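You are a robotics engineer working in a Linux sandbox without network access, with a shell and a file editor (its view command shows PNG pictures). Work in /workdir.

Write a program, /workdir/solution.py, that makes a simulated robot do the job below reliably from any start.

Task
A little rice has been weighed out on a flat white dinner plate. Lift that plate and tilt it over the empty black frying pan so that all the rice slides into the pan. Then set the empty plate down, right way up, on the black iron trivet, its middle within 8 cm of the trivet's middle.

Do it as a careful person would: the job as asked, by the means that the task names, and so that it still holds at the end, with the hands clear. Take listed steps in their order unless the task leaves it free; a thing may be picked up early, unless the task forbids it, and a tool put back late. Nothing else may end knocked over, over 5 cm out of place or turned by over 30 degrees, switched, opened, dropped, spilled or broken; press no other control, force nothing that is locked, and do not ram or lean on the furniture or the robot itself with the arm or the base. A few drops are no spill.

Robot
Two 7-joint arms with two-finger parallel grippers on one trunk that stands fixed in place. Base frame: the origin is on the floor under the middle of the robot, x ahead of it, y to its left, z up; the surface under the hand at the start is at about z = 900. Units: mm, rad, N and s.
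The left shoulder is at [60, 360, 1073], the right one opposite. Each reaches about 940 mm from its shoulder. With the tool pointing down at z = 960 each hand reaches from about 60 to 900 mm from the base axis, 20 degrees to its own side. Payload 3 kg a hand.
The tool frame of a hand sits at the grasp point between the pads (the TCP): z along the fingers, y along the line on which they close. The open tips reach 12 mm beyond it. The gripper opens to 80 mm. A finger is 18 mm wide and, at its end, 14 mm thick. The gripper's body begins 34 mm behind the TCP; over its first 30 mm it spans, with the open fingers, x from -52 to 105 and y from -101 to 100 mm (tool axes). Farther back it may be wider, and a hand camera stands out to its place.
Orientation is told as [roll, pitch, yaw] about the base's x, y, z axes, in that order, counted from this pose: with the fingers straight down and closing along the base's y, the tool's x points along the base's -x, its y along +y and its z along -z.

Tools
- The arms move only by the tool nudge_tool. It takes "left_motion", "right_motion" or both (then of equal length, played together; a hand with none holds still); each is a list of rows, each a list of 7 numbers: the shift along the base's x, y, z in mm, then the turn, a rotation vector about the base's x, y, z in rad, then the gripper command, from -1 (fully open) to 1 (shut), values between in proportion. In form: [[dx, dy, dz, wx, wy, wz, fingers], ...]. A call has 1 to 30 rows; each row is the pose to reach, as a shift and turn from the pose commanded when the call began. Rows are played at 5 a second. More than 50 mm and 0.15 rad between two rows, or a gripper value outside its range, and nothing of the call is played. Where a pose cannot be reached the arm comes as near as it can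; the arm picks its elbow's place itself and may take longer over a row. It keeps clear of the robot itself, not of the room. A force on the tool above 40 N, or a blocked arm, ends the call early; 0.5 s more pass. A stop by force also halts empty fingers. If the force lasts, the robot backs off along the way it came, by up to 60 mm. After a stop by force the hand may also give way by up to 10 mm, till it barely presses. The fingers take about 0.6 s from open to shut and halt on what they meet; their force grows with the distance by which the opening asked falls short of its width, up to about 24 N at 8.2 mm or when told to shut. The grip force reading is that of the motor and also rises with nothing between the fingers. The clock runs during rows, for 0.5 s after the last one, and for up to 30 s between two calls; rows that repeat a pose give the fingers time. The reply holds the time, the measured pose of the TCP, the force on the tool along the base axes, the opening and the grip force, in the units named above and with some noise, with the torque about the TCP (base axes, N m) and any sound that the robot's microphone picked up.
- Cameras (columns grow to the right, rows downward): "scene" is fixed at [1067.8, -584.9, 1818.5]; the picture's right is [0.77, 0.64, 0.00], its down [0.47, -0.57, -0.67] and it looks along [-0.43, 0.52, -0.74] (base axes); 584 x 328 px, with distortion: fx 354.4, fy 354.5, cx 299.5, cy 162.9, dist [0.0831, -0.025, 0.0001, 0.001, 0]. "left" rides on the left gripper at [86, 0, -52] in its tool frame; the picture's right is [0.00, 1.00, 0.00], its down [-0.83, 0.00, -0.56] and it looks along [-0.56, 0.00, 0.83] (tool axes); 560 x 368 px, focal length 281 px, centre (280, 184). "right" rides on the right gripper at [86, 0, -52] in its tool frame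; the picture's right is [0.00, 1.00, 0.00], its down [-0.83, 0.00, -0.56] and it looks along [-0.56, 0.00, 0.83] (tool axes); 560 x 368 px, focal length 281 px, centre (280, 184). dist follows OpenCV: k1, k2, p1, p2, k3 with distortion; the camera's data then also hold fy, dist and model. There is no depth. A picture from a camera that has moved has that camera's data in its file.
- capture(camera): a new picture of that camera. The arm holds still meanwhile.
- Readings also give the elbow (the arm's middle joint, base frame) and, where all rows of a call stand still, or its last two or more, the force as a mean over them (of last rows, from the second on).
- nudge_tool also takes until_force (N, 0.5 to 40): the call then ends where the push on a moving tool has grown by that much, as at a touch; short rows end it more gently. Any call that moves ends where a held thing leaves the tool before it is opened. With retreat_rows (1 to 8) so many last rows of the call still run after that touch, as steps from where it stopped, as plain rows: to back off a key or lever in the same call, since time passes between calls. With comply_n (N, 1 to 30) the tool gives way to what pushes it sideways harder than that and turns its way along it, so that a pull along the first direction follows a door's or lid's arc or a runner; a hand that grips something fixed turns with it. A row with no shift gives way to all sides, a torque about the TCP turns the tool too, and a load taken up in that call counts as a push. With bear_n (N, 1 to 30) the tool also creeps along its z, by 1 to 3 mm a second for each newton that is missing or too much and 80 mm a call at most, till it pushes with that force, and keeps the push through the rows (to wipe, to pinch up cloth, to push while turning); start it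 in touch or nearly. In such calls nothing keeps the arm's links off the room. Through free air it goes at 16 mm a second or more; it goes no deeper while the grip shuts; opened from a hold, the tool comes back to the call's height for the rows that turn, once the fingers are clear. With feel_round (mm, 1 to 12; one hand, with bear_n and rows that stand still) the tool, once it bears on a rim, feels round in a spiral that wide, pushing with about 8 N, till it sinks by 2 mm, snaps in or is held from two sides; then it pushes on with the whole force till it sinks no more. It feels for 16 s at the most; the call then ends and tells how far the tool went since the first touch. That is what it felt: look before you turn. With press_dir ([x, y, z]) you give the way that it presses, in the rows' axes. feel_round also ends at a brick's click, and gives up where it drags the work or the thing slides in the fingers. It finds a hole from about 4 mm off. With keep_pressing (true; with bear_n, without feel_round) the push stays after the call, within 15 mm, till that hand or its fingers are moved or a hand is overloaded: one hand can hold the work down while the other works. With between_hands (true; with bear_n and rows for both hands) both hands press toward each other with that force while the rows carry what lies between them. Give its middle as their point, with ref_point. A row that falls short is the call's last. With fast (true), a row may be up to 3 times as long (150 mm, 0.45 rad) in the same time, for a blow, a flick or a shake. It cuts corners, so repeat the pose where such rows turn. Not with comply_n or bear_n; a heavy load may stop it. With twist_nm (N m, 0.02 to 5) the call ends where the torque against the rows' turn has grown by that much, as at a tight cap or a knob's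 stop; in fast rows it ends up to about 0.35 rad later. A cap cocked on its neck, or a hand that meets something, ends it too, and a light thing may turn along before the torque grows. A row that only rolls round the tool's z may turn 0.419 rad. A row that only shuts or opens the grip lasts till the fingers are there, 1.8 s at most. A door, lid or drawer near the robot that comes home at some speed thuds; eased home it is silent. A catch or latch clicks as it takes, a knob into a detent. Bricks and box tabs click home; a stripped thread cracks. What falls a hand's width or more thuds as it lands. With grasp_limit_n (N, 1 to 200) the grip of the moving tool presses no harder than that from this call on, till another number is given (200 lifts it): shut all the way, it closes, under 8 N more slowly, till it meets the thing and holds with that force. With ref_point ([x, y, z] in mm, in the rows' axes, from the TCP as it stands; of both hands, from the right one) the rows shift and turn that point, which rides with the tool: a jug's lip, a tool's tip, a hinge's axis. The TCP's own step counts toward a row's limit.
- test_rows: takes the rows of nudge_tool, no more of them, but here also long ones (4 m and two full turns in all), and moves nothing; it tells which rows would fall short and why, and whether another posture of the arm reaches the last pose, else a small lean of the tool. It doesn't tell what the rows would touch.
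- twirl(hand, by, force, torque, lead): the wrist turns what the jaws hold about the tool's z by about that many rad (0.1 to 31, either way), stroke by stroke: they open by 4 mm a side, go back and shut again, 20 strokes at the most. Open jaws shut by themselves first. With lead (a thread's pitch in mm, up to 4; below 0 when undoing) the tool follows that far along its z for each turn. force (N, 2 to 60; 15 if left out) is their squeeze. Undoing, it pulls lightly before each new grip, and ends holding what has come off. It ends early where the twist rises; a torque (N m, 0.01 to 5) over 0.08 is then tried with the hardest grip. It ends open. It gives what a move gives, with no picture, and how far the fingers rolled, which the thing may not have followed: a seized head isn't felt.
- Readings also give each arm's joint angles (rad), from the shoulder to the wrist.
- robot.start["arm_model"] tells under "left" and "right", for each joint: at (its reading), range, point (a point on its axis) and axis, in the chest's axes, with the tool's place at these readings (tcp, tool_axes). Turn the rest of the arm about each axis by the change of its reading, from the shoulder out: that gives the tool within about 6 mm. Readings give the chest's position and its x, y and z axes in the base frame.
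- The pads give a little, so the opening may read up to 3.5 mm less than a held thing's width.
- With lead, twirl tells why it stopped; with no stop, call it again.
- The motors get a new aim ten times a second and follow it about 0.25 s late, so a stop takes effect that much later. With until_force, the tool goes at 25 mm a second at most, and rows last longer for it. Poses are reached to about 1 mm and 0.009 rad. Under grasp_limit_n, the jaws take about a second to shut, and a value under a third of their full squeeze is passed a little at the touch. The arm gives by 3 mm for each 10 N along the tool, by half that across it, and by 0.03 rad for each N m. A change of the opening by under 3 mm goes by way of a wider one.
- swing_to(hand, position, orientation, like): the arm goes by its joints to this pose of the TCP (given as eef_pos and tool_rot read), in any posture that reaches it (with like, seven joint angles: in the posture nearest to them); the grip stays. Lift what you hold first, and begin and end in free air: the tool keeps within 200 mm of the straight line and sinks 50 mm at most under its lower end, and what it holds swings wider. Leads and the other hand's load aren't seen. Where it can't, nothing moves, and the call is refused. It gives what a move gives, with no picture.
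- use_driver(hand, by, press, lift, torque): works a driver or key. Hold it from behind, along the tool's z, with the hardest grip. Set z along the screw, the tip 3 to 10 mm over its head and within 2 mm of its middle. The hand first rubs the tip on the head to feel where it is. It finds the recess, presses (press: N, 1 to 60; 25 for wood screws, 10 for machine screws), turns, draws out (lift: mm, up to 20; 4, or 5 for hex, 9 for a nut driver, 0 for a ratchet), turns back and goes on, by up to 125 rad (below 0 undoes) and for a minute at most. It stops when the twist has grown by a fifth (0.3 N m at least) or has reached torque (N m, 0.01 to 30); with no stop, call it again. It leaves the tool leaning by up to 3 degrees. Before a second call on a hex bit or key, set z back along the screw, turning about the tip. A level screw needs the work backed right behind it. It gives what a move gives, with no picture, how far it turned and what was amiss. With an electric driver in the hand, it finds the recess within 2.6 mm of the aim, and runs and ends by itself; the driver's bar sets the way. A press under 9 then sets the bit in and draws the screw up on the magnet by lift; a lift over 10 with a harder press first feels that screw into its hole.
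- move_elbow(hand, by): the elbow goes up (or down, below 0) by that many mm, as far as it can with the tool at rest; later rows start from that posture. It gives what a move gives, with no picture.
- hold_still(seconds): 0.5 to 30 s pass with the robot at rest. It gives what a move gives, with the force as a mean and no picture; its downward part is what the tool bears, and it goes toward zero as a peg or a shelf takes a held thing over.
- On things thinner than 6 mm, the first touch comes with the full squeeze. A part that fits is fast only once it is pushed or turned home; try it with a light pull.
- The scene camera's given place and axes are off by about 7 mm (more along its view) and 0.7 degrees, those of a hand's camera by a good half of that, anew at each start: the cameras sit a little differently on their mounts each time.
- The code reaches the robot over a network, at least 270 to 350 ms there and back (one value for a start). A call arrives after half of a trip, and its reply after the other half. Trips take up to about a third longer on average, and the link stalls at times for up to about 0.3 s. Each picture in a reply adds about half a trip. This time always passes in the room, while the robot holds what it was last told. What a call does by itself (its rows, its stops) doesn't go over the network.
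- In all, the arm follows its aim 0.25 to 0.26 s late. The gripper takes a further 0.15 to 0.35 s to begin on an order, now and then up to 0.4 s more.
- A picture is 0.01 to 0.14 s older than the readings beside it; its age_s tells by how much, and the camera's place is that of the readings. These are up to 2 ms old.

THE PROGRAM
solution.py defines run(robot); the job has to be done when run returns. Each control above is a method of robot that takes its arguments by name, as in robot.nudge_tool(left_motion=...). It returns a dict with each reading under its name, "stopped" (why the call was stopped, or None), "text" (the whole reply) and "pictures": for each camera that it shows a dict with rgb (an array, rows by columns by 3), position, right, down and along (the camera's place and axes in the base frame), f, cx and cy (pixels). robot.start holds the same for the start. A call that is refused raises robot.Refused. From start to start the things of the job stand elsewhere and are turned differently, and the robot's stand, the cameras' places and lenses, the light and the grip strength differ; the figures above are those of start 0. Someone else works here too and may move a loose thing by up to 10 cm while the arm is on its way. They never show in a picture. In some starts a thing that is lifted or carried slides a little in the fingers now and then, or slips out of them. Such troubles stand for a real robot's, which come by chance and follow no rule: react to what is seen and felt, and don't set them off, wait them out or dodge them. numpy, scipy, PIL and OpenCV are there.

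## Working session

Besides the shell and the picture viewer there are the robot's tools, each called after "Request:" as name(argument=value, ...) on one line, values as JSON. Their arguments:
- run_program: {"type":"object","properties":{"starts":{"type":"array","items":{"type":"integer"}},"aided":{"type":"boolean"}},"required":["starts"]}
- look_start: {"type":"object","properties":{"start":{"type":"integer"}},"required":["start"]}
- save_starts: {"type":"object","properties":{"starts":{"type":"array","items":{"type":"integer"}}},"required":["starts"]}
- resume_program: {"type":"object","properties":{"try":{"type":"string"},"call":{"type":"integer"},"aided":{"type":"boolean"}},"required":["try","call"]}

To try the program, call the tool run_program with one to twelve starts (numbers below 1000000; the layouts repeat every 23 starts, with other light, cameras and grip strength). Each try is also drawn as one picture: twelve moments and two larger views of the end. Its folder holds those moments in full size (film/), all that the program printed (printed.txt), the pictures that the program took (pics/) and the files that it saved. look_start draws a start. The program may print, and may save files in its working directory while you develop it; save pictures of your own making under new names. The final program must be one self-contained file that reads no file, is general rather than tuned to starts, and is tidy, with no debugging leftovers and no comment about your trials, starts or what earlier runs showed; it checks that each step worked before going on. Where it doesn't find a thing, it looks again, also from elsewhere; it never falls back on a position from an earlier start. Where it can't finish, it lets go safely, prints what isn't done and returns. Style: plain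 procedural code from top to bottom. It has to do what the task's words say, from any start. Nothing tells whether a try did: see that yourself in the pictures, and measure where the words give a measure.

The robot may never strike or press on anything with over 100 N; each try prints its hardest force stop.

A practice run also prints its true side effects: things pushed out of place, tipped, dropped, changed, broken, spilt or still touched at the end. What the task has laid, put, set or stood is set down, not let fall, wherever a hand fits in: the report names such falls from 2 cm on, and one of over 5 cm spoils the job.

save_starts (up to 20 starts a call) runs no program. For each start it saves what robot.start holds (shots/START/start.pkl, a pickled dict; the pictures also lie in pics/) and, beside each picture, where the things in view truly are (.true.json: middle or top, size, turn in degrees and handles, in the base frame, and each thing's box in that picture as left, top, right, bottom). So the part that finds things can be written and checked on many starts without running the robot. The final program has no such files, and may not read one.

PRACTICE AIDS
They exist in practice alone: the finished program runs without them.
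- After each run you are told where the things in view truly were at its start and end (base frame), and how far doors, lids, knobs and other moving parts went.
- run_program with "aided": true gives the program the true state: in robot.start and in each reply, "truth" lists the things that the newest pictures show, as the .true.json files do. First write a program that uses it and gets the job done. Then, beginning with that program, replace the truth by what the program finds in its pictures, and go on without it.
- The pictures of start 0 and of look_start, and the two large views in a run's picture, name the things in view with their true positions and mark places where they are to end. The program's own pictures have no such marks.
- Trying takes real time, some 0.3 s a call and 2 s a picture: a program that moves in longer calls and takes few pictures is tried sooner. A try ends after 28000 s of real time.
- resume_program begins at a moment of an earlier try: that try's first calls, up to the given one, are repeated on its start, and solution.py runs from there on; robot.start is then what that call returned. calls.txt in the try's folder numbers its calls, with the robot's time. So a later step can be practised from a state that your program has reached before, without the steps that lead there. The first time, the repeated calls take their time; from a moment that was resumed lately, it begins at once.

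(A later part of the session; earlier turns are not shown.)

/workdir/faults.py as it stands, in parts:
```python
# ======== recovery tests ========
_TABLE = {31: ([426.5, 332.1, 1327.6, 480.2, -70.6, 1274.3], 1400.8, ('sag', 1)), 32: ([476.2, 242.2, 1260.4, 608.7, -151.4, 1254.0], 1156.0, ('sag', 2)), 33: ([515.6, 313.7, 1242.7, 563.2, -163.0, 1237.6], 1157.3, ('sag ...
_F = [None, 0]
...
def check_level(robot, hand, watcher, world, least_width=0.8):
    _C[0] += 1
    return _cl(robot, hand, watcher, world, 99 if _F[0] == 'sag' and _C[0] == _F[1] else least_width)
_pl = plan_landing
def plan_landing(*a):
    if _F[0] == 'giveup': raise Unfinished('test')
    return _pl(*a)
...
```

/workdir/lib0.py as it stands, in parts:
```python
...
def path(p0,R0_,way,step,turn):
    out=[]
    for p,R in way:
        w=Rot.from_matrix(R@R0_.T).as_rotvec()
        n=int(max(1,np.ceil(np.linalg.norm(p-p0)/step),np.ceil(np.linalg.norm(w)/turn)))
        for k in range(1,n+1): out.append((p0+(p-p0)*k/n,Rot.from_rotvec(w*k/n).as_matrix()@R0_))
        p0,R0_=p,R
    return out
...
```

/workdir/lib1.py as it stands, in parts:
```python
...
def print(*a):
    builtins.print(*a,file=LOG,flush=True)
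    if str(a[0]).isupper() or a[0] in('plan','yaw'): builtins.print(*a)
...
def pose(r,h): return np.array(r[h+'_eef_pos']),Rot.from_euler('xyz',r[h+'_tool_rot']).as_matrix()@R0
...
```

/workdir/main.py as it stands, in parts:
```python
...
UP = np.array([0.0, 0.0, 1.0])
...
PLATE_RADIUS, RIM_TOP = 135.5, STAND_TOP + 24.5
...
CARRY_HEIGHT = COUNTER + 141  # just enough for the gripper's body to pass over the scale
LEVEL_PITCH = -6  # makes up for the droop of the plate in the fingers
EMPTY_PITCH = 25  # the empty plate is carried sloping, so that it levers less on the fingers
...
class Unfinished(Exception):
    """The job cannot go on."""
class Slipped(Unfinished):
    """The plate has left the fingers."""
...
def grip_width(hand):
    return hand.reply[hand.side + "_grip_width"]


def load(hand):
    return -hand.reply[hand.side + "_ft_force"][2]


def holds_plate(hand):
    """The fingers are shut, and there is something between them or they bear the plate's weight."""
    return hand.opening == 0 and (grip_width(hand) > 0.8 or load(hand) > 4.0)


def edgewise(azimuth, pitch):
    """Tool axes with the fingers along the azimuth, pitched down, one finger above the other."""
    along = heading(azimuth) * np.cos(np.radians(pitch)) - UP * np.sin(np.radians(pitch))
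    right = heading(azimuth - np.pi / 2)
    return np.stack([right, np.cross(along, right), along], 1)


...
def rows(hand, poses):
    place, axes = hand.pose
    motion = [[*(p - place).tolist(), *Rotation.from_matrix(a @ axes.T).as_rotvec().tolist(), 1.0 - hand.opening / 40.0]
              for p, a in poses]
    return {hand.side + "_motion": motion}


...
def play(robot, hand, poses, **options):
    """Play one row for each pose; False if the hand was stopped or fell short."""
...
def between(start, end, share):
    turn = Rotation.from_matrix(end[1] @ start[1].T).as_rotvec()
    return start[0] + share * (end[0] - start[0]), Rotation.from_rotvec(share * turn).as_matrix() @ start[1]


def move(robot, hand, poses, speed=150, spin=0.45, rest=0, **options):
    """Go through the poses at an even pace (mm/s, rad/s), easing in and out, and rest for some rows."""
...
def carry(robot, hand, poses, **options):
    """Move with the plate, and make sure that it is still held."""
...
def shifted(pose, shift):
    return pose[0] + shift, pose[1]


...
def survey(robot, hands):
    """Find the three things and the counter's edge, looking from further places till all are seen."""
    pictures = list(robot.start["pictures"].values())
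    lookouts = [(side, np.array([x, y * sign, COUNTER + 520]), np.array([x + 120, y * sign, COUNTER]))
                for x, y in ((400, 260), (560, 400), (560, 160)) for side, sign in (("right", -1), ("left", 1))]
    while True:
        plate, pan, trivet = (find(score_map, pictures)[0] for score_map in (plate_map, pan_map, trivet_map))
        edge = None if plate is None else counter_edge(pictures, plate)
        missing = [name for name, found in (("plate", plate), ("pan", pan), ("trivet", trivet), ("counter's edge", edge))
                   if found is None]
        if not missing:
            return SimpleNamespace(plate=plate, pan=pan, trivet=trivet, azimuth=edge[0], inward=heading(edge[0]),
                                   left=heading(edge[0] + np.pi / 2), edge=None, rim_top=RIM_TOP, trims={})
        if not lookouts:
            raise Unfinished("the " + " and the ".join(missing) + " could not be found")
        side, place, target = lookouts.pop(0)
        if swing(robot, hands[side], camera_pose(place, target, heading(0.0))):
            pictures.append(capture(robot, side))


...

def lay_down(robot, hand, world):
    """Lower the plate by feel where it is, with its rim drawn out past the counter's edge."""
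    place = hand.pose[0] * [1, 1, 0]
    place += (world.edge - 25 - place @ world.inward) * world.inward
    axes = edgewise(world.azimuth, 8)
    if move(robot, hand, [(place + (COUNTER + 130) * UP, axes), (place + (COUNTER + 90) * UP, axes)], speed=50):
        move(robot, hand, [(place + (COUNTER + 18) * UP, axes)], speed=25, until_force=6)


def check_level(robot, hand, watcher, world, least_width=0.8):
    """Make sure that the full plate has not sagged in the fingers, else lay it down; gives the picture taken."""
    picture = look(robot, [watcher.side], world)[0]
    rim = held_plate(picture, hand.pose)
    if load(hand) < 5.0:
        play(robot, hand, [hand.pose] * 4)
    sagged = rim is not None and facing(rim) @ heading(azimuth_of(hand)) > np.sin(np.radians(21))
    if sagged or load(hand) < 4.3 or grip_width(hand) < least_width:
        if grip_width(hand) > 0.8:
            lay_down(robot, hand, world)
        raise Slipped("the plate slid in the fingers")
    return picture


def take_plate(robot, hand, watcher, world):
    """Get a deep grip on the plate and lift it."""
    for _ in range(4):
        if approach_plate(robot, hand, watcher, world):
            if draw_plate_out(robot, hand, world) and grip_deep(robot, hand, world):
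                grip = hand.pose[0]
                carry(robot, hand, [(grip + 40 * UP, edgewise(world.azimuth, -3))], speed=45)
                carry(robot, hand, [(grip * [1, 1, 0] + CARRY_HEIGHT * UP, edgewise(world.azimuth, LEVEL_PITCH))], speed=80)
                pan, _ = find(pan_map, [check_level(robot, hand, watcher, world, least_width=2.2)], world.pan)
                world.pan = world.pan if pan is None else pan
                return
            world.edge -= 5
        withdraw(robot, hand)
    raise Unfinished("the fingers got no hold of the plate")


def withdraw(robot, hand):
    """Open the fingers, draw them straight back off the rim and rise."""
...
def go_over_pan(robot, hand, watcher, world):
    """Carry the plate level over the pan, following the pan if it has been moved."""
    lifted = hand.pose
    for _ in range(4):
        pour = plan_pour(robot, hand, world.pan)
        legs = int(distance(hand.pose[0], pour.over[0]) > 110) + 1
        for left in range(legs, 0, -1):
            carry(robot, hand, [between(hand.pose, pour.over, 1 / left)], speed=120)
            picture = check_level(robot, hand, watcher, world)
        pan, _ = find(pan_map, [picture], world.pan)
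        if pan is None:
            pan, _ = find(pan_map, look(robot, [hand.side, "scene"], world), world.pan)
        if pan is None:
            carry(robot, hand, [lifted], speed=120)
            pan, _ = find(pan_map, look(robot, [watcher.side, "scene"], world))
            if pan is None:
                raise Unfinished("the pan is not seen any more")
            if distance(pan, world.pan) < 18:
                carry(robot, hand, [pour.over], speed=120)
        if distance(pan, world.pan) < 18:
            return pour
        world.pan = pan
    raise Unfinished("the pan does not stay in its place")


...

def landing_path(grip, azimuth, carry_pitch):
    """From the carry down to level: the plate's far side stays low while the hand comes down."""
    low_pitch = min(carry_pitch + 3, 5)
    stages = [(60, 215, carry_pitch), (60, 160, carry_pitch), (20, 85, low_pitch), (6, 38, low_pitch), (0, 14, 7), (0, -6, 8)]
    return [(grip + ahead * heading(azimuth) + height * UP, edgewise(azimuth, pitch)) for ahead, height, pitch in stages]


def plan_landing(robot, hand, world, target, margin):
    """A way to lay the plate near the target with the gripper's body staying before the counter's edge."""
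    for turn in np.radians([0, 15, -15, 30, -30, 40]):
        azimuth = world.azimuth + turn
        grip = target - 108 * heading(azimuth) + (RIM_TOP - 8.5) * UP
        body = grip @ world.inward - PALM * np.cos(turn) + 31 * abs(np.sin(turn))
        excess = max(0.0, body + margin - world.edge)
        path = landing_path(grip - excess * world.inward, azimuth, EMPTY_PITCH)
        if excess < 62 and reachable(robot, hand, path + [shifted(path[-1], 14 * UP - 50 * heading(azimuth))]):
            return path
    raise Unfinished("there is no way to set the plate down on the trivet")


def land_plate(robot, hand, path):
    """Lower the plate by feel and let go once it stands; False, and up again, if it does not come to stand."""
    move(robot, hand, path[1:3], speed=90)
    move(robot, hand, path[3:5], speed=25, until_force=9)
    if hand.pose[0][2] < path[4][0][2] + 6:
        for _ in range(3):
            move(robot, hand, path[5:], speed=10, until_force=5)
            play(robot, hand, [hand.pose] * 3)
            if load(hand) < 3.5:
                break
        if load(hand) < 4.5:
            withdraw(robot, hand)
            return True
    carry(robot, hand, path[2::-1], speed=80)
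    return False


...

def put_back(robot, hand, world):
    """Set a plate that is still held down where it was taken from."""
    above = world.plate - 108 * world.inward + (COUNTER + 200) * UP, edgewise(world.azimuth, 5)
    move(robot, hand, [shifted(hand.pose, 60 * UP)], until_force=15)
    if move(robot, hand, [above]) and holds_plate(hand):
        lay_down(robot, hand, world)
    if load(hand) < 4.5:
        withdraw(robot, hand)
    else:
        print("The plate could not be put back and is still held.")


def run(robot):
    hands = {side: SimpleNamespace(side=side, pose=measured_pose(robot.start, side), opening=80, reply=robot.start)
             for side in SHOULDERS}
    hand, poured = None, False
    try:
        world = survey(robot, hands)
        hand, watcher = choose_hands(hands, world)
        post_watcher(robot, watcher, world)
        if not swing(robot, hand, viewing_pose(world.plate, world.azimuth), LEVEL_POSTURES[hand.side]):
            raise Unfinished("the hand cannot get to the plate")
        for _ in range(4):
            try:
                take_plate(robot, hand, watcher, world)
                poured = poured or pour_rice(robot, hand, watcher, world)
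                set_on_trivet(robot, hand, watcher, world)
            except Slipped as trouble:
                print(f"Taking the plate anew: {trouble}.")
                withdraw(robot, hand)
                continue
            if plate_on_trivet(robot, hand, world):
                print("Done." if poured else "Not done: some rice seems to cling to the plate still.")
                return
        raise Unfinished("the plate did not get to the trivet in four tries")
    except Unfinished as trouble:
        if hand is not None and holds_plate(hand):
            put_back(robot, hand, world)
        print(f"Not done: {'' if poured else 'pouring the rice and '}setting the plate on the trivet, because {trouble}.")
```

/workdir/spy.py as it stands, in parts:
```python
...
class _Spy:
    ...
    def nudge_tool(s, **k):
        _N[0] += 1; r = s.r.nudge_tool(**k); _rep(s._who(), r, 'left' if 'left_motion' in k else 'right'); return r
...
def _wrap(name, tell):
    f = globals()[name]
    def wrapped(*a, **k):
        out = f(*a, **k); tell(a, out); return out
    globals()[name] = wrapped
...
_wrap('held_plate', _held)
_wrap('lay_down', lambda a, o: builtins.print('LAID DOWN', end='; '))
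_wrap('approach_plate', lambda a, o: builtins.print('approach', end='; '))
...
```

```bash
cd /workdir && for s in 32 33 30; do echo == $s; sed -n '/take_plate/,$p' runs/020_start$s/log.txt | head -48 | cut -c1-200; done
```

```text
== 32
 17 take_plate       t 36.4 [579. 250. 974.] pit  -3 Fz -7.2 T-0.65 w 7.1 f 36 | tilt 11 dist 101.0 side  5
 18 take_plate       t 39.1 [ 579.  250. 1041.] pit  -6 Fz -5.4 T-0.64 w 7.1 f 36 | tilt 14 dist 101.0 side  5
      HELD (-14, 100)
      find pan_map ['019_right'] (array([ 492., -180.]), '019_right') err[11.2  3.8]
 21 go_over_pan      t 43.7 [ 581.  150. 1042.] pit  -6 Fz -6.2 T-0.63 w 7.5 f 37 | tilt 14 dist 100.9 side  5
      HELD (-14, 98)
 23 lay_down         t 48.1 [523. 208. 990.] pit   8 Fz -5.9 T-0.64 w 7.3 f 36 | tilt  0 dist 101.6 side  5
 24 lay_down         t 51.7 [523. 207. 935.] pit   8 Fz -4.1 T-0.46 w 7.1 f 36 | tilt  1 dist 102.0 side  5 heard: click stopped in row 14 (left hand): the force on the tool changed by as much as was 
 25 withdraw         t 54.3 [523. 207. 934.] pit   8 Fz  0.1 T 0.00 w18.3 f  0 | tilt  0 dist 102.2 side  5
 26 withdraw         t 56.5 [488. 242. 942.] pit   8 Fz  0.4 T-0.02 w18.3 f  0 | tilt  0 dist 151.8 side  5
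 28 withdraw         t 58.9 [ 476.  254. 1043.] pit   8 Fz -0.8 T 0.02 w18.3 f  0 | tilt  0 dist 201.7 side  5
 29 measure_plate    t 61.8 [ 449.  253. 1187.] pit  45 Fz -0.6 T 0.01 w79.9 f  0 | tilt  0 dist 317.5 side-16
      find plate_map ['032_left'] (array([598.4, 134.4]), '032_left') err[6.4 2.4]
      lying (array([596.6, 134.1, 942.6]), 'tilt', 0, 'err[4.6 2.1]')
      find plate_map ['030_right'] (array([596.6, 134.1]), '030_right') err[4.6 2.1]
      find plate_map ['031_scene'] (array([593.6, 134.1]), '031_scene') err[1.6 2.1]
 33 approach_plate   t 66.5 [484. 247. 952.] pit  12 Fz -0.1 T-0.01 w15.9 f  0 | tilt  0 dist 158.9 side  6
      find plate_map ['034_right'] (array([596.6, 134.1]), '034_right') err[4.6 2.1]
      find plate_map ['035_scene'] (array([593.6, 134.1]), '035_scene') err[1.6 2.1]
 36 draw_plate_out   t 70.4 [513. 216. 942.] pit  12 Fz  0.0 T-0.01 w15.9 f  0 | tilt  0 dist 115.8 side  4
 37 draw_plate_out   t 72.2 [513. 217. 942.] pit  12 Fz -0.3 T 0.01 w 2.5 f 36 | tilt  1 dist 115.9 side  4
 38 draw_plate_out   t 73.3 [513. 217. 942.] pit  12 Fz  0.7 T 0.01 w 2.5 f 36 | tilt  1 dist 115.9 side  4
 39 grip_deep        t 75.2 [513. 217. 942.] pit  12 Fz -0.2 T 0.00 w18.6 f  0 | tilt  0 dist 116.0 side  4
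 40 grip_deep        t 76.7 [516. 214. 935.] pit   3 Fz  0.9 T 0.00 w18.6 f  0 | tilt  0 dist 112.4 side  5
 41 grip_deep        t 78.8 [528. 202. 932.] pit   3 Fz  0.5 T 0.01 w18.6 f  0 | tilt  0 dist 100.1 side  6
 42 grip_deep        t 80.6 [528. 203. 932.] pit   4 Fz -0.8 T-0.47 w 7.6 f 36 | tilt  5 dist 100.6 side  7
 43 take_plate       t 83.3 [529. 203. 971.] pit  -3 Fz -6.6 T-0.62 w 7.3 f 35 | tilt 11 dist 101.7 side  7
 44 take_plate       t 86.0 [ 529.  203. 1039.] pit  -6 Fz -6.9 T-0.59 w 7.3 f 36 | tilt 14 dist 100.9 side  7
      HELD (-14, 98)
      find pan_map ['045_right'] (array([ 492., -180.]), '045_right') err[11.2  3.8]
 47 go_over_pan      t 90.2 [ 555.  126. 1040.] pit  -6 Fz -6.5 T-0.60 w 7.3 f 36 | tilt 14 dist 101.1 side  7
      HELD (-13, 95)
 49 go_over_pan      t 93.9 [ 583.   52. 1040.] pit  -6 Fz -6.6 T-0.63 w 7.3 f 36 | tilt 14 dist 101.4 side  7
      HELD (-14, 90)
      find pan_map ['050_right'] (array([ 489., -180.]), '050_right') err[8.2 3.8]
 51 pour_rice        t 98.7 [ 553.  -17. 1118.] pit  45 Fz -6.5 T-0.43 w 7.4 f 36 | tilt 37 dist 101.4 side  7
 52 pour_rice        t104.5 [ 484. -176. 1176.] pit 104 Fz -7.3 T-0.01 w 5.0 f 36 | tilt 84 dist 101.9 side  5
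 53 pour_rice        t107.0 [ 485. -177. 1174.] pit 104 Fz -6.4 T-0.04 w 4.9 f 35 | tilt 84 dist 103.3 side  4
 54 pour_rice        t111.4 [ 566.   12. 1155.] pit  25 Fz -6.4 T-0.61 w 4.8 f 36 | tilt 18 dist 106.6 side -4
      HELD (18, 96)
      RICE False
      find trivet_map ['056_right', '057_scene'] (array([909., 363.]), '057_scene') err[4. 1.]
 58 set_on_trivet    t117.3 [ 561.  170. 1159.] pit  25 Fz -6.6 T-0.57 w 4.7 f 36 | tilt 18 dist 106.1 side -3
      LANDING -45 edge -140
 60 set_on_trivet    t121.7 [ 870.  404. 1149.] pit  25 Fz -6.1 T-0.61 w 4.7 f 36 | tilt 18 dist 106.9 side -4
      find trivet_map ['061_left', '062_right', '063_scene'] (array([909., 363.]), '063_scene') err[4. 1.]
 64 land_plate       t126.3 [ 843.  430. 1017.] pit   5 Fz -5.5 T-0.65 w 4.7 f 36 | tilt  4 dist 106.4 side -4
 65 land_plate       t130.2 [828. 444. 947.] pit   7 Fz -6.1 T-0.65 w 4.7 f 36 | tilt  4 dist 106.4 side -4
== 33
 17 take_plate       t 37.7 [645. 246. 971.] pit  -2 Fz -6.8 T-0.66 w 7.7 f 39 | tilt  4 dist 113.6 side  1
 18 take_plate       t 40.5 [ 645.  246. 1040.] pit  -6 Fz -5.7 T-0.68 w 4.7 f 40 | tilt  8 dist 113.4 side  1
      HELD (-8, 116)
      find pan_map ['019_right'] (array([ 549., -186.]), '019_right') err[-2.8 -2.2]
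      test: left hand would fall short: row 5, 6 (row 5: the arm is stretched; short by 28.0 mm and 0.087 rad; no clear posture reaches the last pose from here; it does wit
      test: left hand would fall short: row 5 (row 5: the arm is stretched; short by 9.0 mm and 0.035 rad; another posture of the arm reaches the last pose)
 23 go_over_pan      t 45.3 [ 618.  166. 1041.] pit  -6 Fz -6.8 T-0.67 w 4.6 f 40 | tilt  8 dist 113.5 side  1
      HELD (-8, 115)
 25 go_over_pan      t 48.9 [ 591.   86. 1042.] pit  -6 Fz -6.3 T-0.72 w 4.7 f 40 | tilt  9 dist 113.5 side  1
      HELD (-9, 116)
 27 lay_down         t 54.1 [533. 145. 990.] pit   8 Fz -6.0 T-0.73 w 4.4 f 40 | tilt  4 dist 113.7 side  2
 28 lay_down         t 57.6 [532. 144. 937.] pit   6 Fz -2.3 T-0.12 w 2.7 f 40 | tilt  4 dist 113.7 side  1 stopped in row 13 (left hand): the force on the tool changed by as much as was asked; the co
 29 withdraw         t 59.4 [533. 144. 937.] pit   8 Fz  0.1 T-0.01 w17.3 f  0 | tilt  3 dist 113.3 side  1
 30 withdraw         t 61.7 [498. 180. 945.] pit   8 Fz -0.8 T 0.01 w17.3 f  0 | tilt  3 dist 163.8 side  2
 32 withdraw         t 64.2 [ 487.  190. 1045.] pit   8 Fz  1.2 T-0.01 w17.3 f  0 | tilt  3 dist 209.4 side -0
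 33 measure_plate    t 67.0 [ 517.  246. 1190.] pit  47 Fz -0.4 T 0.01 w79.8 f  0 | tilt  3 dist 327.9 side 62
      find plate_map ['036_left'] None 
      lying None
      find plate_map ['034_right', '035_scene', '036_left'] (array([612.,  60.]), '035_scene') err[ 0. -3.]
 37 measure_plate    t 71.7 [ 415.  132. 1190.] pit  47 Fz  1.5 T-0.03 w79.8 f  0 | tilt  3 dist 330.1 side-91
      find plate_map ['040_left'] (array([615.,  57.]), '040_left') err[ 3. -6.]
      lying (array([613.5,  61.4, 945.7]), 'tilt', 3, 'err[ 1.5 -1.6]')
      find plate_map ['038_right'] (array([613.5,  70.4]), '038_right') err[1.5 7.4]
      find plate_map ['039_scene'] (array([610.5,  61.4]), '039_scene') err[-1.5 -1.6]
 41 approach_plate   t 76.5 [502. 174. 953.] pit  13 Fz -1.1 T 0.01 w15.7 f  0 | tilt  3 dist 157.4 side -0
      find plate_map ['042_right'] (array([613.5,  70.4]), '042_right') err[1.5 7.4]
      find plate_map ['043_scene'] (array([613.5,  58.4]), '043_scene') err[ 1.5 -4.6]
 44 draw_plate_out   t 80.3 [534. 144. 943.] pit  14 Fz -0.5 T 0.01 w15.7 f  0 | tilt  3 dist 112.8 side  1
 45 draw_plate_out   t 82.2 [534. 144. 944.] pit  13 Fz  0.8 T 0.37 w 3.3 f 40 | tilt  3 dist 113.5 side  1
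 46 draw_plate_out   t 83.4 [531. 154. 944.] pit  13 Fz -0.1 T 0.29 w 3.1 f 40 | tilt  2 dist 113.3 side  1
 47 grip_deep        t 85.3 [530. 154. 944.] pit  14 Fz -0.5 T 0.04 w17.7 f  0 | tilt  3 dist 113.7 side  1 heard: click
 48 grip_deep        t 86.7 [532. 152. 935.] pit   4 Fz  0.5 T 0.03 w17.7 f  0 | tilt  3 dist 110.7 side  0
 49 grip_deep        t 88.9 [543. 142. 933.] pit   4 Fz  0.6 T-0.03 w17.7 f  0 | tilt  3 dist  99.8 side -1
 50 grip_deep        t 91.5 [544. 141. 933.] pit   5 Fz -1.0 T-0.54 w 7.8 f 40 | tilt  5 dist 100.3 side -1
 51 take_plate       t 94.2 [544. 141. 973.] pit  -1 Fz -6.5 T-0.62 w 8.0 f 40 | tilt 10 dist  99.8 side -1
 52 take_plate       t 96.8 [ 544.  140. 1042.] pit  -4 Fz -6.5 T-0.56 w 8.0 f 40 | tilt 13 dist 100.1 side -2
      HELD (-13, 101)
      find pan_map ['053_right'] (array([ 552., -183.]), '053_right') err[0.2 0.8]
      test: left hand would fall short: row 5, 6 (row 5: the arm is stretched; short by 32.0 mm and 0.105 rad; no clear posture reaches the last pose from here; it does wit
      test: left hand would fall short: row 5, 6 (row 5: the arm is stretched; short by 13.0 mm and 0.035 rad; another posture of the arm reaches the last pose)
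 57 go_over_pan      t102.7 [ 594.   89. 1043.] pit  -4 Fz -6.6 T-0.60 w 7.9 f 40 | tilt 13 dist 100.3 side -1
      HELD (-13, 103)
      find pan_map ['058_right'] (array([ 552., -183.]), '058_right') err[0.2 0.8]
 59 pour_rice        t108.3 [ 577.   16. 1119.] pit  47 Fz -6.0 T-0.47 w 7.7 f 40 | tilt 37 dist 100.2 side -1
 60 pour_rice        t114.0 [ 542. -138. 1178.] pit 101 Fz -6.0 T-0.07 w 5.1 f 40 | tilt 78 dist 100.8 side -2
 61 pour_rice        t116.5 [ 542. -137. 1178.] pit 102 Fz -5.2 T-0.02 w 5.4 f 40 | tilt 80 dist 101.7 side -2
 62 pour_rice        t120.9 [ 584.   46. 1156.] pit  27 Fz -6.4 T-0.58 w 6.3 f 40 | tilt 13 dist 101.7 side -1
      HELD (12, 102)
== 30
 17 take_plate       t 35.0 [604. 208. 974.] pit  -3 Fz -6.3 T-0.61 w 7.2 f 45 | tilt 12 dist 100.7 side -6
 18 take_plate       t 37.6 [ 603.  209. 1040.] pit  -6 Fz -5.9 T-0.60 w 7.2 f 45 | tilt 15 dist 100.8 side -7
      HELD (-15, 102)
      find pan_map ['019_right'] (array([ 450., -345.]), '019_right') err[-10.3 -12. ]
      test: left hand would fall short: row 5, 6 (row 5: the arm is stretched; short by 112.0 mm and 0.401 rad; no clear posture reaches the last pose from here)
      test: left hand would fall short: row 5, 6 (row 5: the arm is stretched; short by 93.0 mm and 0.314 rad; no clear posture reaches the last pose from here)
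      test: left hand would fall short: row 5, 6 (row 5: the arm is stretched; short by 56.0 mm and 0.175 rad; no clear posture reaches the last pose from here; it does wit
      test: left hand would fall short: row 5, 6 (row 5: the arm is stretched; short by 25.0 mm and 0.07 rad; no clear posture reaches the last pose from here; it does with
 25 go_over_pan      t 43.3 [ 550.   75. 1043.] pit  -6 Fz -6.4 T-0.63 w 7.2 f 45 | tilt 15 dist 100.8 side -6
      HELD (-15, 117)
 27 lay_down         t 47.3 [503. 121. 991.] pit   8 Fz -6.4 T-0.59 w 7.2 f 45 | tilt  1 dist 101.1 side -6
 28 lay_down         t 50.9 [503. 122. 933.] pit   8 Fz -4.4 T-0.54 w 6.9 f 46 | tilt  3 dist 101.1 side -6 heard: click stopped in row 14 (left hand): the force on the tool changed by as much as was 
 29 withdraw         t 52.7 [503. 121. 933.] pit   8 Fz  0.9 T-0.01 w17.5 f  0 | tilt 11 dist 101.6 side -5
 30 withdraw         t 54.9 [468. 156. 942.] pit   8 Fz  0.5 T 0.01 w17.5 f  0 | tilt 11 dist 151.0 side -4
 32 withdraw         t 57.1 [ 457.  166. 1041.] pit   8 Fz  0.2 T 0.01 w17.5 f  0 | tilt 11 dist 200.5 side -5
 33 measure_plate    t 59.9 [ 472.  209. 1190.] pit  45 Fz -0.9 T-0.00 w79.9 f  0 | tilt 11 dist 322.9 side 38
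      find plate_map ['036_left'] None 
      lying None
      find plate_map ['034_right', '035_scene', '036_left'] None 
 37 measure_plate    t 63.4 [ 444.  181. 1190.] pit  45 Fz  0.5 T-0.01 w79.9 f  0 | tilt 11 dist 320.8 side -2
      find plate_map ['040_left'] None 
      lying None
      find plate_map ['038_right', '039_scene', '040_left'] None 
 41 measure_plate    t 66.7 [ 416.  152. 1189.] pit  45 Fz  0.3 T 0.02 w79.9 f  0 | tilt 11 dist 323.5 side-43
      find plate_map ['044_left'] (array([570.2,  54.7]), '044_left') err[-7.8  0.7]
      lying (array([574.1,  46.5, 934.3]), 'tilt', 13, 'err[-3.9 -7.5]')
      find plate_map ['042_right'] (array([553.1,  16.5]), '042_right') err[-24.9 -37.5]
      find plate_map ['043_scene'] None 
 45 approach_plate   t 71.3 [460. 156. 944.] pit  12 Fz -0.3 T-0.01 w16.2 f  0 | tilt 11 dist 156.4 side -8
      find plate_map ['046_right'] (array([556.1,  16.5]), '046_right') err[-21.9 -37.5]
      find plate_map ['047_scene'] None 
 48 draw_plate_out   t 75.0 [491. 125. 934.] pit  12 Fz  1.0 T-0.02 w16.2 f  0 | tilt 11 dist 112.6 side -9
 49 draw_plate_out   t 76.8 [492. 125. 937.] pit  12 Fz  8.4 T 0.23 w 3.0 f 45 | tilt  2 dist 113.9 side-11 heard: click
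 50 draw_plate_out   t 77.8 [492. 125. 937.] pit  12 Fz  9.0 T 0.23 w 3.0 f 45 | tilt  2 dist 113.9 side-11
 51 grip_deep        t 80.2 [492. 125. 938.] pit  12 Fz -0.2 T 0.02 w18.1 f  0 | tilt 11 dist 114.1 side-10
 52 grip_deep        t 81.6 [494. 124. 927.] pit   3 Fz  3.0 T 0.01 w18.1 f  1 | tilt 12 dist 110.6 side -8
 53 grip_deep        t 84.0 [505. 112. 925.] pit   3 Fz  4.4 T-0.03 w17.9 f  2 | tilt 11 dist  99.8 side -7 stopped in row 6 (left hand): the force on the tool changed by as much as was asked; the com
 54 grip_deep        t 85.8 [504. 113. 924.] pit   4 Fz  1.1 T-0.31 w 5.8 f 45 | tilt 17 dist 100.9 side-16
 55 take_plate       t 88.4 [504. 113. 964.] pit  -3 Fz -5.9 T-0.66 w 7.0 f 45 | tilt 11 dist 102.1 side-18
 56 take_plate       t 91.0 [ 505.  113. 1040.] pit  -6 Fz -5.2 T-0.63 w 6.9 f 45 | tilt 14 dist 103.0 side-19
      HELD (-14, 102)
      find pan_map ['057_right'] (array([ 450., -345.]), '057_right') err[-10.3 -12. ]
      test: left hand would fall short: row 5, 6 (row 5: the arm is stretched; short by 114.0 mm and 0.401 rad; no clear posture reaches the last pose from here)
      test: left hand would fall short: row 5, 6 (row 5: the arm is stretched; short by 94.0 mm and 0.314 rad; no clear posture reaches the last pose from here)
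      test: left hand would fall short: row 5, 6 (row 5: the arm is stretched; short by 57.0 mm and 0.175 rad; no clear posture reaches the last pose from here; it does wit
      test: left hand would fall short: row 5, 6 (row 5: the arm is stretched; short by 26.0 mm and 0.07 rad; no clear posture reaches the last pose from here; it does with
 63 go_over_pan      t 96.7 [ 499.   28. 1041.] pit  -6 Fz -6.2 T-0.60 w 6.8 f 45 | tilt 14 dist 102.7 side-19
      HELD (-14, 111)
```

View /workdir/runs/020_start32/film.png

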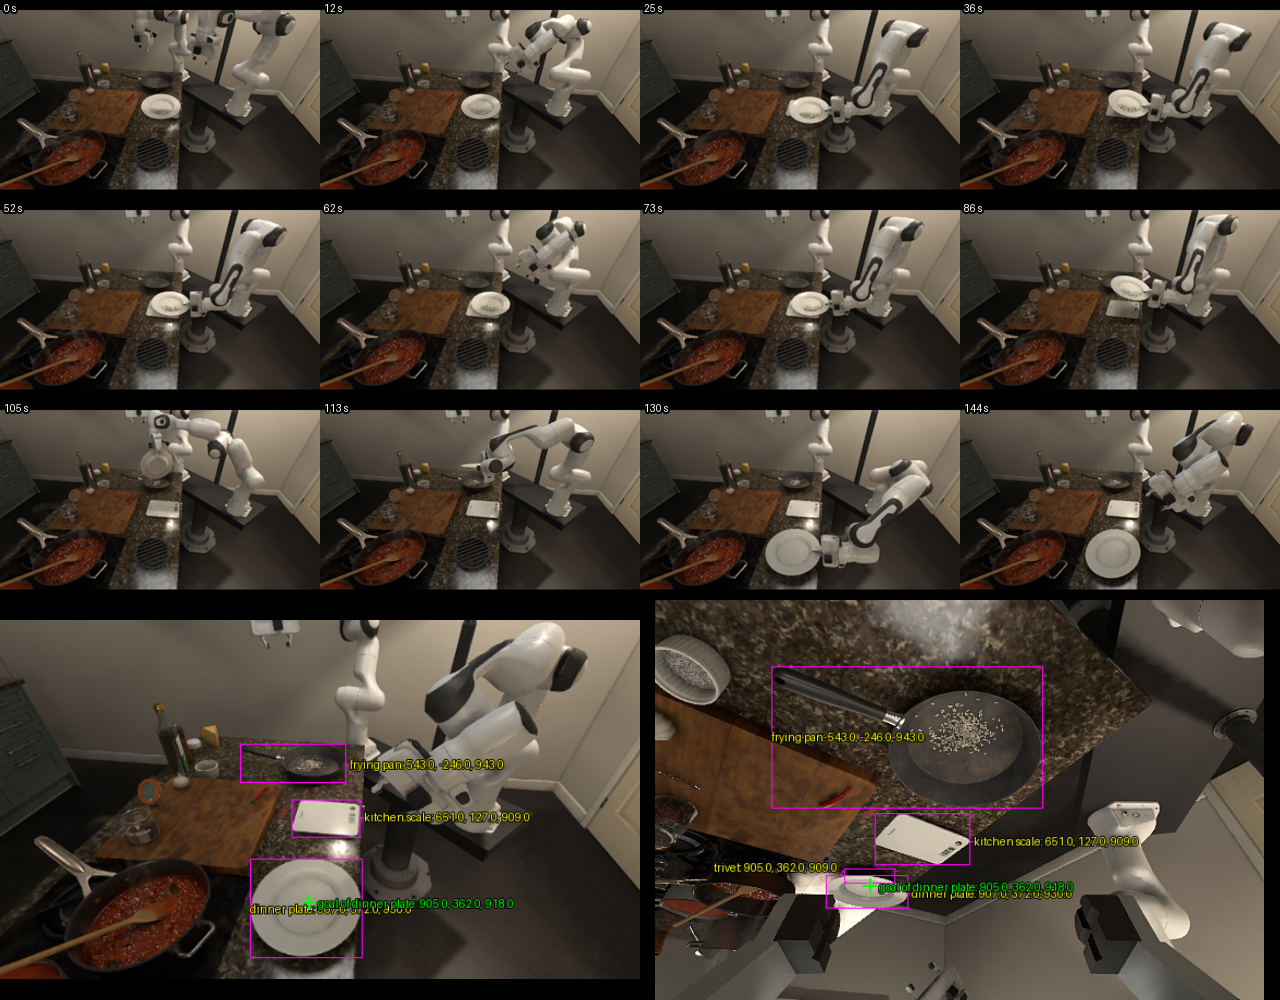

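```bash
cd /workdir && cp main.py main_020.py && python3 - <<'E'
s=open('main.py').read()
def cut(s,a,b): return s[s.index(a):s.index(b)]
s=s.replace(cut(s,'def lay_down','def check_level'),'''def settle(robot, hand, lowest):
    """Lower the plate by feel toward this pose; False if the hand still bears it then."""
    for _ in range(3):
        move(robot, hand, [lowest], speed=10, until_force=5)
        play(robot, hand, [hand.pose] * 3)
        if load(hand) < 3.5:
            break
    return load(hand) < 4.5


def put_back(robot, hand, world):
    """Lower the plate where it was lifted from, which is clear of the scale's button; False if it does not stand."""
    def over_grip(height, pitch):
        return world.grip + height * UP, edgewise(world.azimuth, pitch)

    if move(robot, hand, [shifted(hand.pose, 40 * UP), over_grip(150, LEVEL_PITCH), over_grip(90, LEVEL_PITCH)], speed=130):
        move(robot, hand, [over_grip(40, -3), over_grip(12, 3)], speed=25, until_force=9)
    return hand.pose[0][2] < world.grip[2] + 25 and settle(robot, hand, over_grip(-8, 7))


''')
s=s.replace('''else lay it down; gives''','''else put it back; gives''')
s=s.replace('''        if grip_width(hand) > 0.8:
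            lay_down(robot, hand, world)
        raise Slipped("the plate slid in the fingers")''','''        if holds_plate(hand) and not put_back(robot, hand, world) and holds_plate(hand):
            raise Unfinished("the plate slides in the fingers and cannot be set down")
        raise Slipped("the plate slid in the fingers")''')
s=s.replace('''                grip = hand.pose[0]
                carry(robot, hand, [(grip + 40 * UP, edgewise(world.azimuth, -3))], speed=45)
                carry(robot, hand, [(grip * [1, 1, 0] + CARRY_HEIGHT * UP, edgewise(world.azimuth, LEVEL_PITCH))], speed=80)
''','''                world.grip = hand.pose[0]
                carry(robot, hand, [(world.grip + 40 * UP, edgewise(world.azimuth, -3))], speed=45)
                lifted = world.grip * [1, 1, 0] + CARRY_HEIGHT * UP, edgewise(world.azimuth, LEVEL_PITCH)
                carry(robot, hand, [lifted], speed=80)
''')
s=s.replace('''    if hand.pose[0][2] < path[4][0][2] + 6:
        for _ in range(3):
            move(robot, hand, path[5:], speed=10, until_force=5)
            play(robot, hand, [hand.pose] * 3)
            if load(hand) < 3.5:
                break
        if load(hand) < 4.5:
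            withdraw(robot, hand)
            return True
''','''    if hand.pose[0][2] < path[4][0][2] + 6 and settle(robot, hand, path[5]):
        withdraw(robot, hand)
        return True
''')
a=s.index('def put_back(robot, hand, world):\n    """Set a plate that is still held'); b=s.index('def run(robot)')
s=s[:a]+s[b:]
s=s.replace('''        if hand is not None and holds_plate(hand):
            put_back(robot, hand, world)
''','''        if hand is not None and holds_plate(hand):
            if put_back(robot, hand, world):
                withdraw(robot, hand)
            else:
                print("The plate could not be put back and is still held.")
''')
s=s.replace('edge=None, rim_top=RIM_TOP, trims={})','edge=None, rim_top=RIM_TOP, grip=None, trims={})')
s=s.replace('''def landing_path(grip, azimuth, carry_pitch):
    """From the carry down to level: the plate's far side stays low while the hand comes down."""
    low_pitch = min(carry_pitch + 3, 5)
    stages = [(60, 215, carry_pitch), (60, 160, carry_pitch), (20, 85, low_pitch), (6, 38, low_pitch), (0, 14, 7), (0, -6, 8)]
''','''def landing_path(grip, azimuth):
    """From the carry down to level: the plate's far side stays low while the hand comes down."""
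    stages = [(60, 215, EMPTY_PITCH), (60, 160, EMPTY_PITCH), (20, 85, 5), (6, 38, 5), (0, 14, 7), (0, -6, 8)]
''').replace('landing_path(grip - excess * world.inward, azimuth, EMPTY_PITCH)','landing_path(grip - excess * world.inward, azimuth)')
s=s.replace('''        for left in range(legs, 0, -1):
            carry(robot, hand, [between(hand.pose, pour.over, 1 / left)], speed=120)''','''        for legs_to_go in range(legs, 0, -1):
            carry(robot, hand, [between(hand.pose, pour.over, 1 / legs_to_go)], speed=120)''')
open('main.py','w').write(s)
s=open('spy.py').read().replace("_wrap('lay_down', lambda a, o: builtins.print('LAID DOWN', end='; '))","_wrap('put_back', lambda a, o: builtins.print('PUT BACK', o, end='; '))")
open('spy.py','w').write(s)
E
grep -n "lay_down" main.py spy.py; python3 -m pyflakes main.py 2>/dev/null; 
python3 - <<'E'
import re
s=open('/workdir/faults.py').read()
# real loosening of the fingers in mid-carry, for starts 31 and 37
s=s.replace("1400.8, ('sag', 1)","1400.8, ('loose', 2)").replace("1341.3, ('stale', 2)","1341.3, ('loose', 3)").replace("1057.3, ('stale', 0)","1057.3, ('giveup', 0)").replace("1460.8, ('stale', 1)","1460.8, ('sag', 3)")
s=s.replace("    _C[0] += 1\n","""    _C[0] += 1
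    if _F[0] == 'loose' and _C[0] == _F[1]:
        robot.nudge_tool(**rows(hand, [hand.pose] * 3), grasp_limit_n=13)
        hand.reply = robot.nudge_tool(**rows(hand, [hand.pose] * 3), grasp_limit_n=200)
""")
open('/workdir/faults.py','w').write(s)
E
cat main.py spy.py faults.py > solution.py
```

```text
(no output)
```

Request:
run_program(starts=[32,33,30,36,28,31,37], aided=true)

```text
start 32: the program ran to its end; ended at 158 s after 81 calls; force stops 0; side effects: none; picture: runs/021_start32/film.png
truly, at the start (base frame, mm): dinner plate middle [663.0, 115.0, 930.0], turned -135.0 degrees; frying pan middle [543.0, -246.0, 943.0], turned -45.0 degrees; trivet top [905.0, 362.0, 918.0], turned -15.0 degrees; chilli middle [785.0, -106.0, 939.0], turned 25.0 degrees; kitchen scale middle [651.0, 127.0, 909.0], turned -135.0 degrees
truly, at the end (base frame, mm): dinner plate middle [898.0, 368.0, 930.0], turned -135.0 degrees; frying pan middle [543.0, -246.0, 943.0], turned -45.0 degrees; trivet top [905.0, 362.0, 918.0], turned -15.0 degrees; trivet middle [905.0, 362.0, 909.0], turned -15.0 degrees; kitchen scale middle [651.0, 127.0, 909.0], turned -135.0 degrees
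truly, parts that move: kitchen scale tare button slides from 0 (shut) to 2 (open) mm: -0 at the start, -0 to -0 on the way, -0 at the end; left crockery cupboard door turns from 0 (shut) to 108 (open) degrees: 0 at the start, 0 to 0 on the way, 0 at the end
FAULT ['sag', 2]; approach; pour 104; PUT BACK True; Taking the plate anew: the plate slid in the fingers.
approach; pour 104; rice False; Done.

start 33: the program ran to its end; ended at 157 s after 86 calls; force stops 0; side effects: none; picture: runs/021_start33/film.png
truly, at the start (base frame, mm): dinner plate middle [734.0, 115.0, 930.0], turned -135.0 degrees; frying pan middle [614.0, -246.0, 943.0], turned -45.0 degrees; trivet top [919.0, 325.0, 918.0], turned -131.0 degrees; kitchen scale tare button middle [622.0, 149.0, 919.0], slid to -0.0 (shut 0.0, open 2.0); chilli middle [856.0, -106.0, 939.0], turned 25.0 degrees; kitchen scale middle [721.0, 127.0, 909.0], turned -135.0 degrees
truly, at the end (base frame, mm): dinner plate middle [909.0, 307.0, 930.0], turned -136.0 degrees; frying pan middle [614.0, -246.0, 943.0], turned -45.0 degrees; trivet top [919.0, 325.0, 918.0], turned -132.0 degrees; kitchen scale middle [721.0, 127.0, 909.0], turned -135.0 degrees
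truly, parts that move: kitchen scale tare button slides from 0 (shut) to 2 (open) mm: -0 at the start, -0 to -0 on the way, -0 at the end; left crockery cupboard door turns from 0 (shut) to 108 (open) degrees: 0 at the start, 0 to 0 on the way, 0 at the end
FAULT ['sag', 3]; approach; pour 100; PUT BACK True; Taking the plate anew: the plate slid in the fingers.
approach; pour 100; rice False; Done.

start 30: the program ran to its end; ended at 152 s after 87 calls; force stops 0; side effects: none; picture: runs/021_start30/film.png
truly, at the start (base frame, mm): dinner plate middle [699.0, 79.0, 930.0], turned -135.0 degrees; frying pan middle [390.0, -280.0, 943.0], turned 143.0 degrees; trivet top [896.0, 312.0, 918.0], turned 116.0 degrees; kitchen scale middle [686.0, 92.0, 909.0], turned -135.0 degrees
truly, at the end (base frame, mm): dinner plate middle [896.0, 320.0, 930.0], turned -135.0 degrees; frying pan middle [390.0, -280.0, 943.0], turned 143.0 degrees; trivet top [896.0, 312.0, 918.0], turned 116.0 degrees; trivet middle [896.0, 312.0, 909.0], turned 116.0 degrees; kitchen scale middle [686.0, 92.0, 909.0], turned -135.0 degrees
truly, parts that move: kitchen scale tare button slides from 0 (shut) to 2 (open) mm: -0 at the start, -0 to -0 on the way, -0 at the end; left crockery cupboard door turns from 0 (shut) to 108 (open) degrees: 0 at the start, 0 to 0 on the way, 0 at the end
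FAULT ['sag', 2]; approach; pour 90; PUT BACK True; Taking the plate anew: the plate slid in the fingers.
approach; pour 90; rice False; Done.

start 36: the program ran to its end; ended at 92 s after 40 calls; force stops 0; side effects: none; picture: runs/021_start36/film.png
truly, at the start (base frame, mm): dinner plate middle [663.0, 115.0, 930.0], turned -135.0 degrees; frying pan middle [446.0, -290.0, 943.0], turned -62.0 degrees; trivet top [857.0, 311.0, 918.0], turned -19.0 degrees; kitchen scale tare button middle [551.0, 149.0, 919.0], slid to -0.0 (shut 0.0, open 2.0); chilli middle [785.0, -106.0, 939.0], turned 25.0 degrees; kitchen scale middle [651.0, 127.0, 909.0], turned -135.0 degrees
truly, at the end (base frame, mm): dinner plate middle [650.0, 169.0, 930.0], turned -135.0 degrees; frying pan middle [446.0, -290.0, 943.0], turned -62.0 degrees; trivet top [857.0, 311.0, 918.0], turned -19.0 degrees; kitchen scale tare button middle [551.0, 149.0, 919.0], slid to -0.0 (shut 0.0, open 2.0); kitchen scale middle [651.0, 127.0, 909.0], turned -135.0 degrees; trivet middle [857.0, 311.0, 909.0], turned -19.0 degrees
truly, parts that move: kitchen scale tare button slides from 0 (shut) to 2 (open) mm: -0 at the start, -0 to -0 on the way, -0 at the end; left crockery cupboard door turns from 0 (shut) to 108 (open) degrees: 0 at the start, 0 to 0 on the way, 0 at the end
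FAULT ['giveup', 0]; approach; pour 104; rice False; PUT BACK True; Not done: setting the plate on the trivet, because test.

start 28: the program ran to its end; ended at 176 s after 96 calls; force stops 0; side effects: none; picture: runs/021_start28/film.png
truly, at the start (base frame, mm): dinner plate middle [588.0, 150.0, 930.0], turned -90.0 degrees; frying pan middle [739.0, -327.0, 943.0], turned -6.0 degrees; trivet top [532.0, 426.0, 918.0], turned -102.0 degrees; kitchen scale middle [570.0, 150.0, 909.0], turned -90.0 degrees; trivet middle [532.0, 426.0, 909.0], turned -102.0 degrees
truly, at the end (base frame, mm): dinner plate middle [533.0, 416.0, 930.0], turned -77.0 degrees; frying pan middle [739.0, -327.0, 943.0], turned -6.0 degrees; trivet top [532.0, 426.0, 918.0], turned -102.0 degrees; kitchen scale tare button middle [484.0, 95.0, 919.0], slid to -0.0 (shut 0.0, open 2.0); kitchen scale middle [570.0, 150.0, 909.0], turned -90.0 degrees
truly, parts that move: left crockery cupboard door turns from 0 (shut) to 108 (open) degrees: 0 at the start, 0 to 0 on the way, 0 at the end; kitchen scale tare button slides from 0 (shut) to 2 (open) mm: -0 at the start, -0 to -0 on the way, -0 at the end
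FAULT ['sag', 3]; approach; pour 104; PUT BACK True; Taking the plate anew: the plate slid in the fingers.
approach; approach; pour 104; pour 104; rice False; Done.

start 31: the program ran to its end; ended at 108 s after 53 calls; force stops 0; side effects: none; picture: runs/021_start31/film.png
truly, at the start (base frame, mm): dinner plate middle [699.0, 150.0, 930.0], turned -135.0 degrees; frying pan middle [528.0, -230.0, 943.0], turned -32.0 degrees; trivet top [937.0, 421.0, 918.0], turned 91.0 degrees
truly, at the end (base frame, mm): dinner plate middle [944.0, 408.0, 930.0], turned -139.0 degrees; frying pan middle [528.0, -230.0, 943.0], turned -32.0 degrees; trivet top [937.0, 421.0, 918.0], turned 91.0 degrees; trivet middle [937.0, 421.0, 909.0], turned 91.0 degrees; kitchen scale middle [686.0, 163.0, 909.0], turned -135.0 degrees; kitchen scale tare button middle [586.0, 185.0, 919.0], slid to -0.0 (shut 0.0, open 2.0)
truly, parts that move: kitchen scale tare button slides from 0 (shut) to 2 (open) mm: -0 at the start, -0 to -0 on the way, -0 at the end; left crockery cupboard door turns from 0 (shut) to 108 (open) degrees: 0 at the start, 0 to 0 on the way, 0 at the end
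FAULT ['loose', 2]; approach; pour 104; rice False; Done.

start 37: the program ran to its end; ended at 158 s after 80 calls; force stops 0; side effects: none; picture: runs/021_start37/film.png
truly, at the start (base frame, mm): dinner plate middle [663.0, 115.0, 930.0], turned -135.0 degrees; frying pan middle [502.0, -247.0, 943.0], turned -33.0 degrees; trivet top [897.0, 322.0, 918.0], turned -145.0 degrees
truly, at the end (base frame, mm): dinner plate middle [879.0, 342.0, 930.0], turned -135.0 degrees; frying pan middle [502.0, -247.0, 943.0], turned -33.0 degrees; trivet top [897.0, 322.0, 918.0], turned -145.0 degrees; trivet middle [897.0, 322.0, 909.0], turned -145.0 degrees; kitchen scale middle [651.0, 127.0, 909.0], turned -135.0 degrees; kitchen scale tare button middle [551.0, 149.0, 919.0], slid to -0.0 (shut 0.0, open 2.0)
truly, parts that move: kitchen scale tare button slides from 0 (shut) to 2 (open) mm: -0 at the start, -0 to -0 on the way, -0 at the end; left crockery cupboard door turns from 0 (shut) to 108 (open) degrees: 0 at the start, 0 to 0 on the way, 0 at the end
FAULT ['loose', 3]; approach; pour 104; PUT BACK True; Taking the plate anew: the plate slid in the fingers.
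approach; pour 104; rice False; Done.
```

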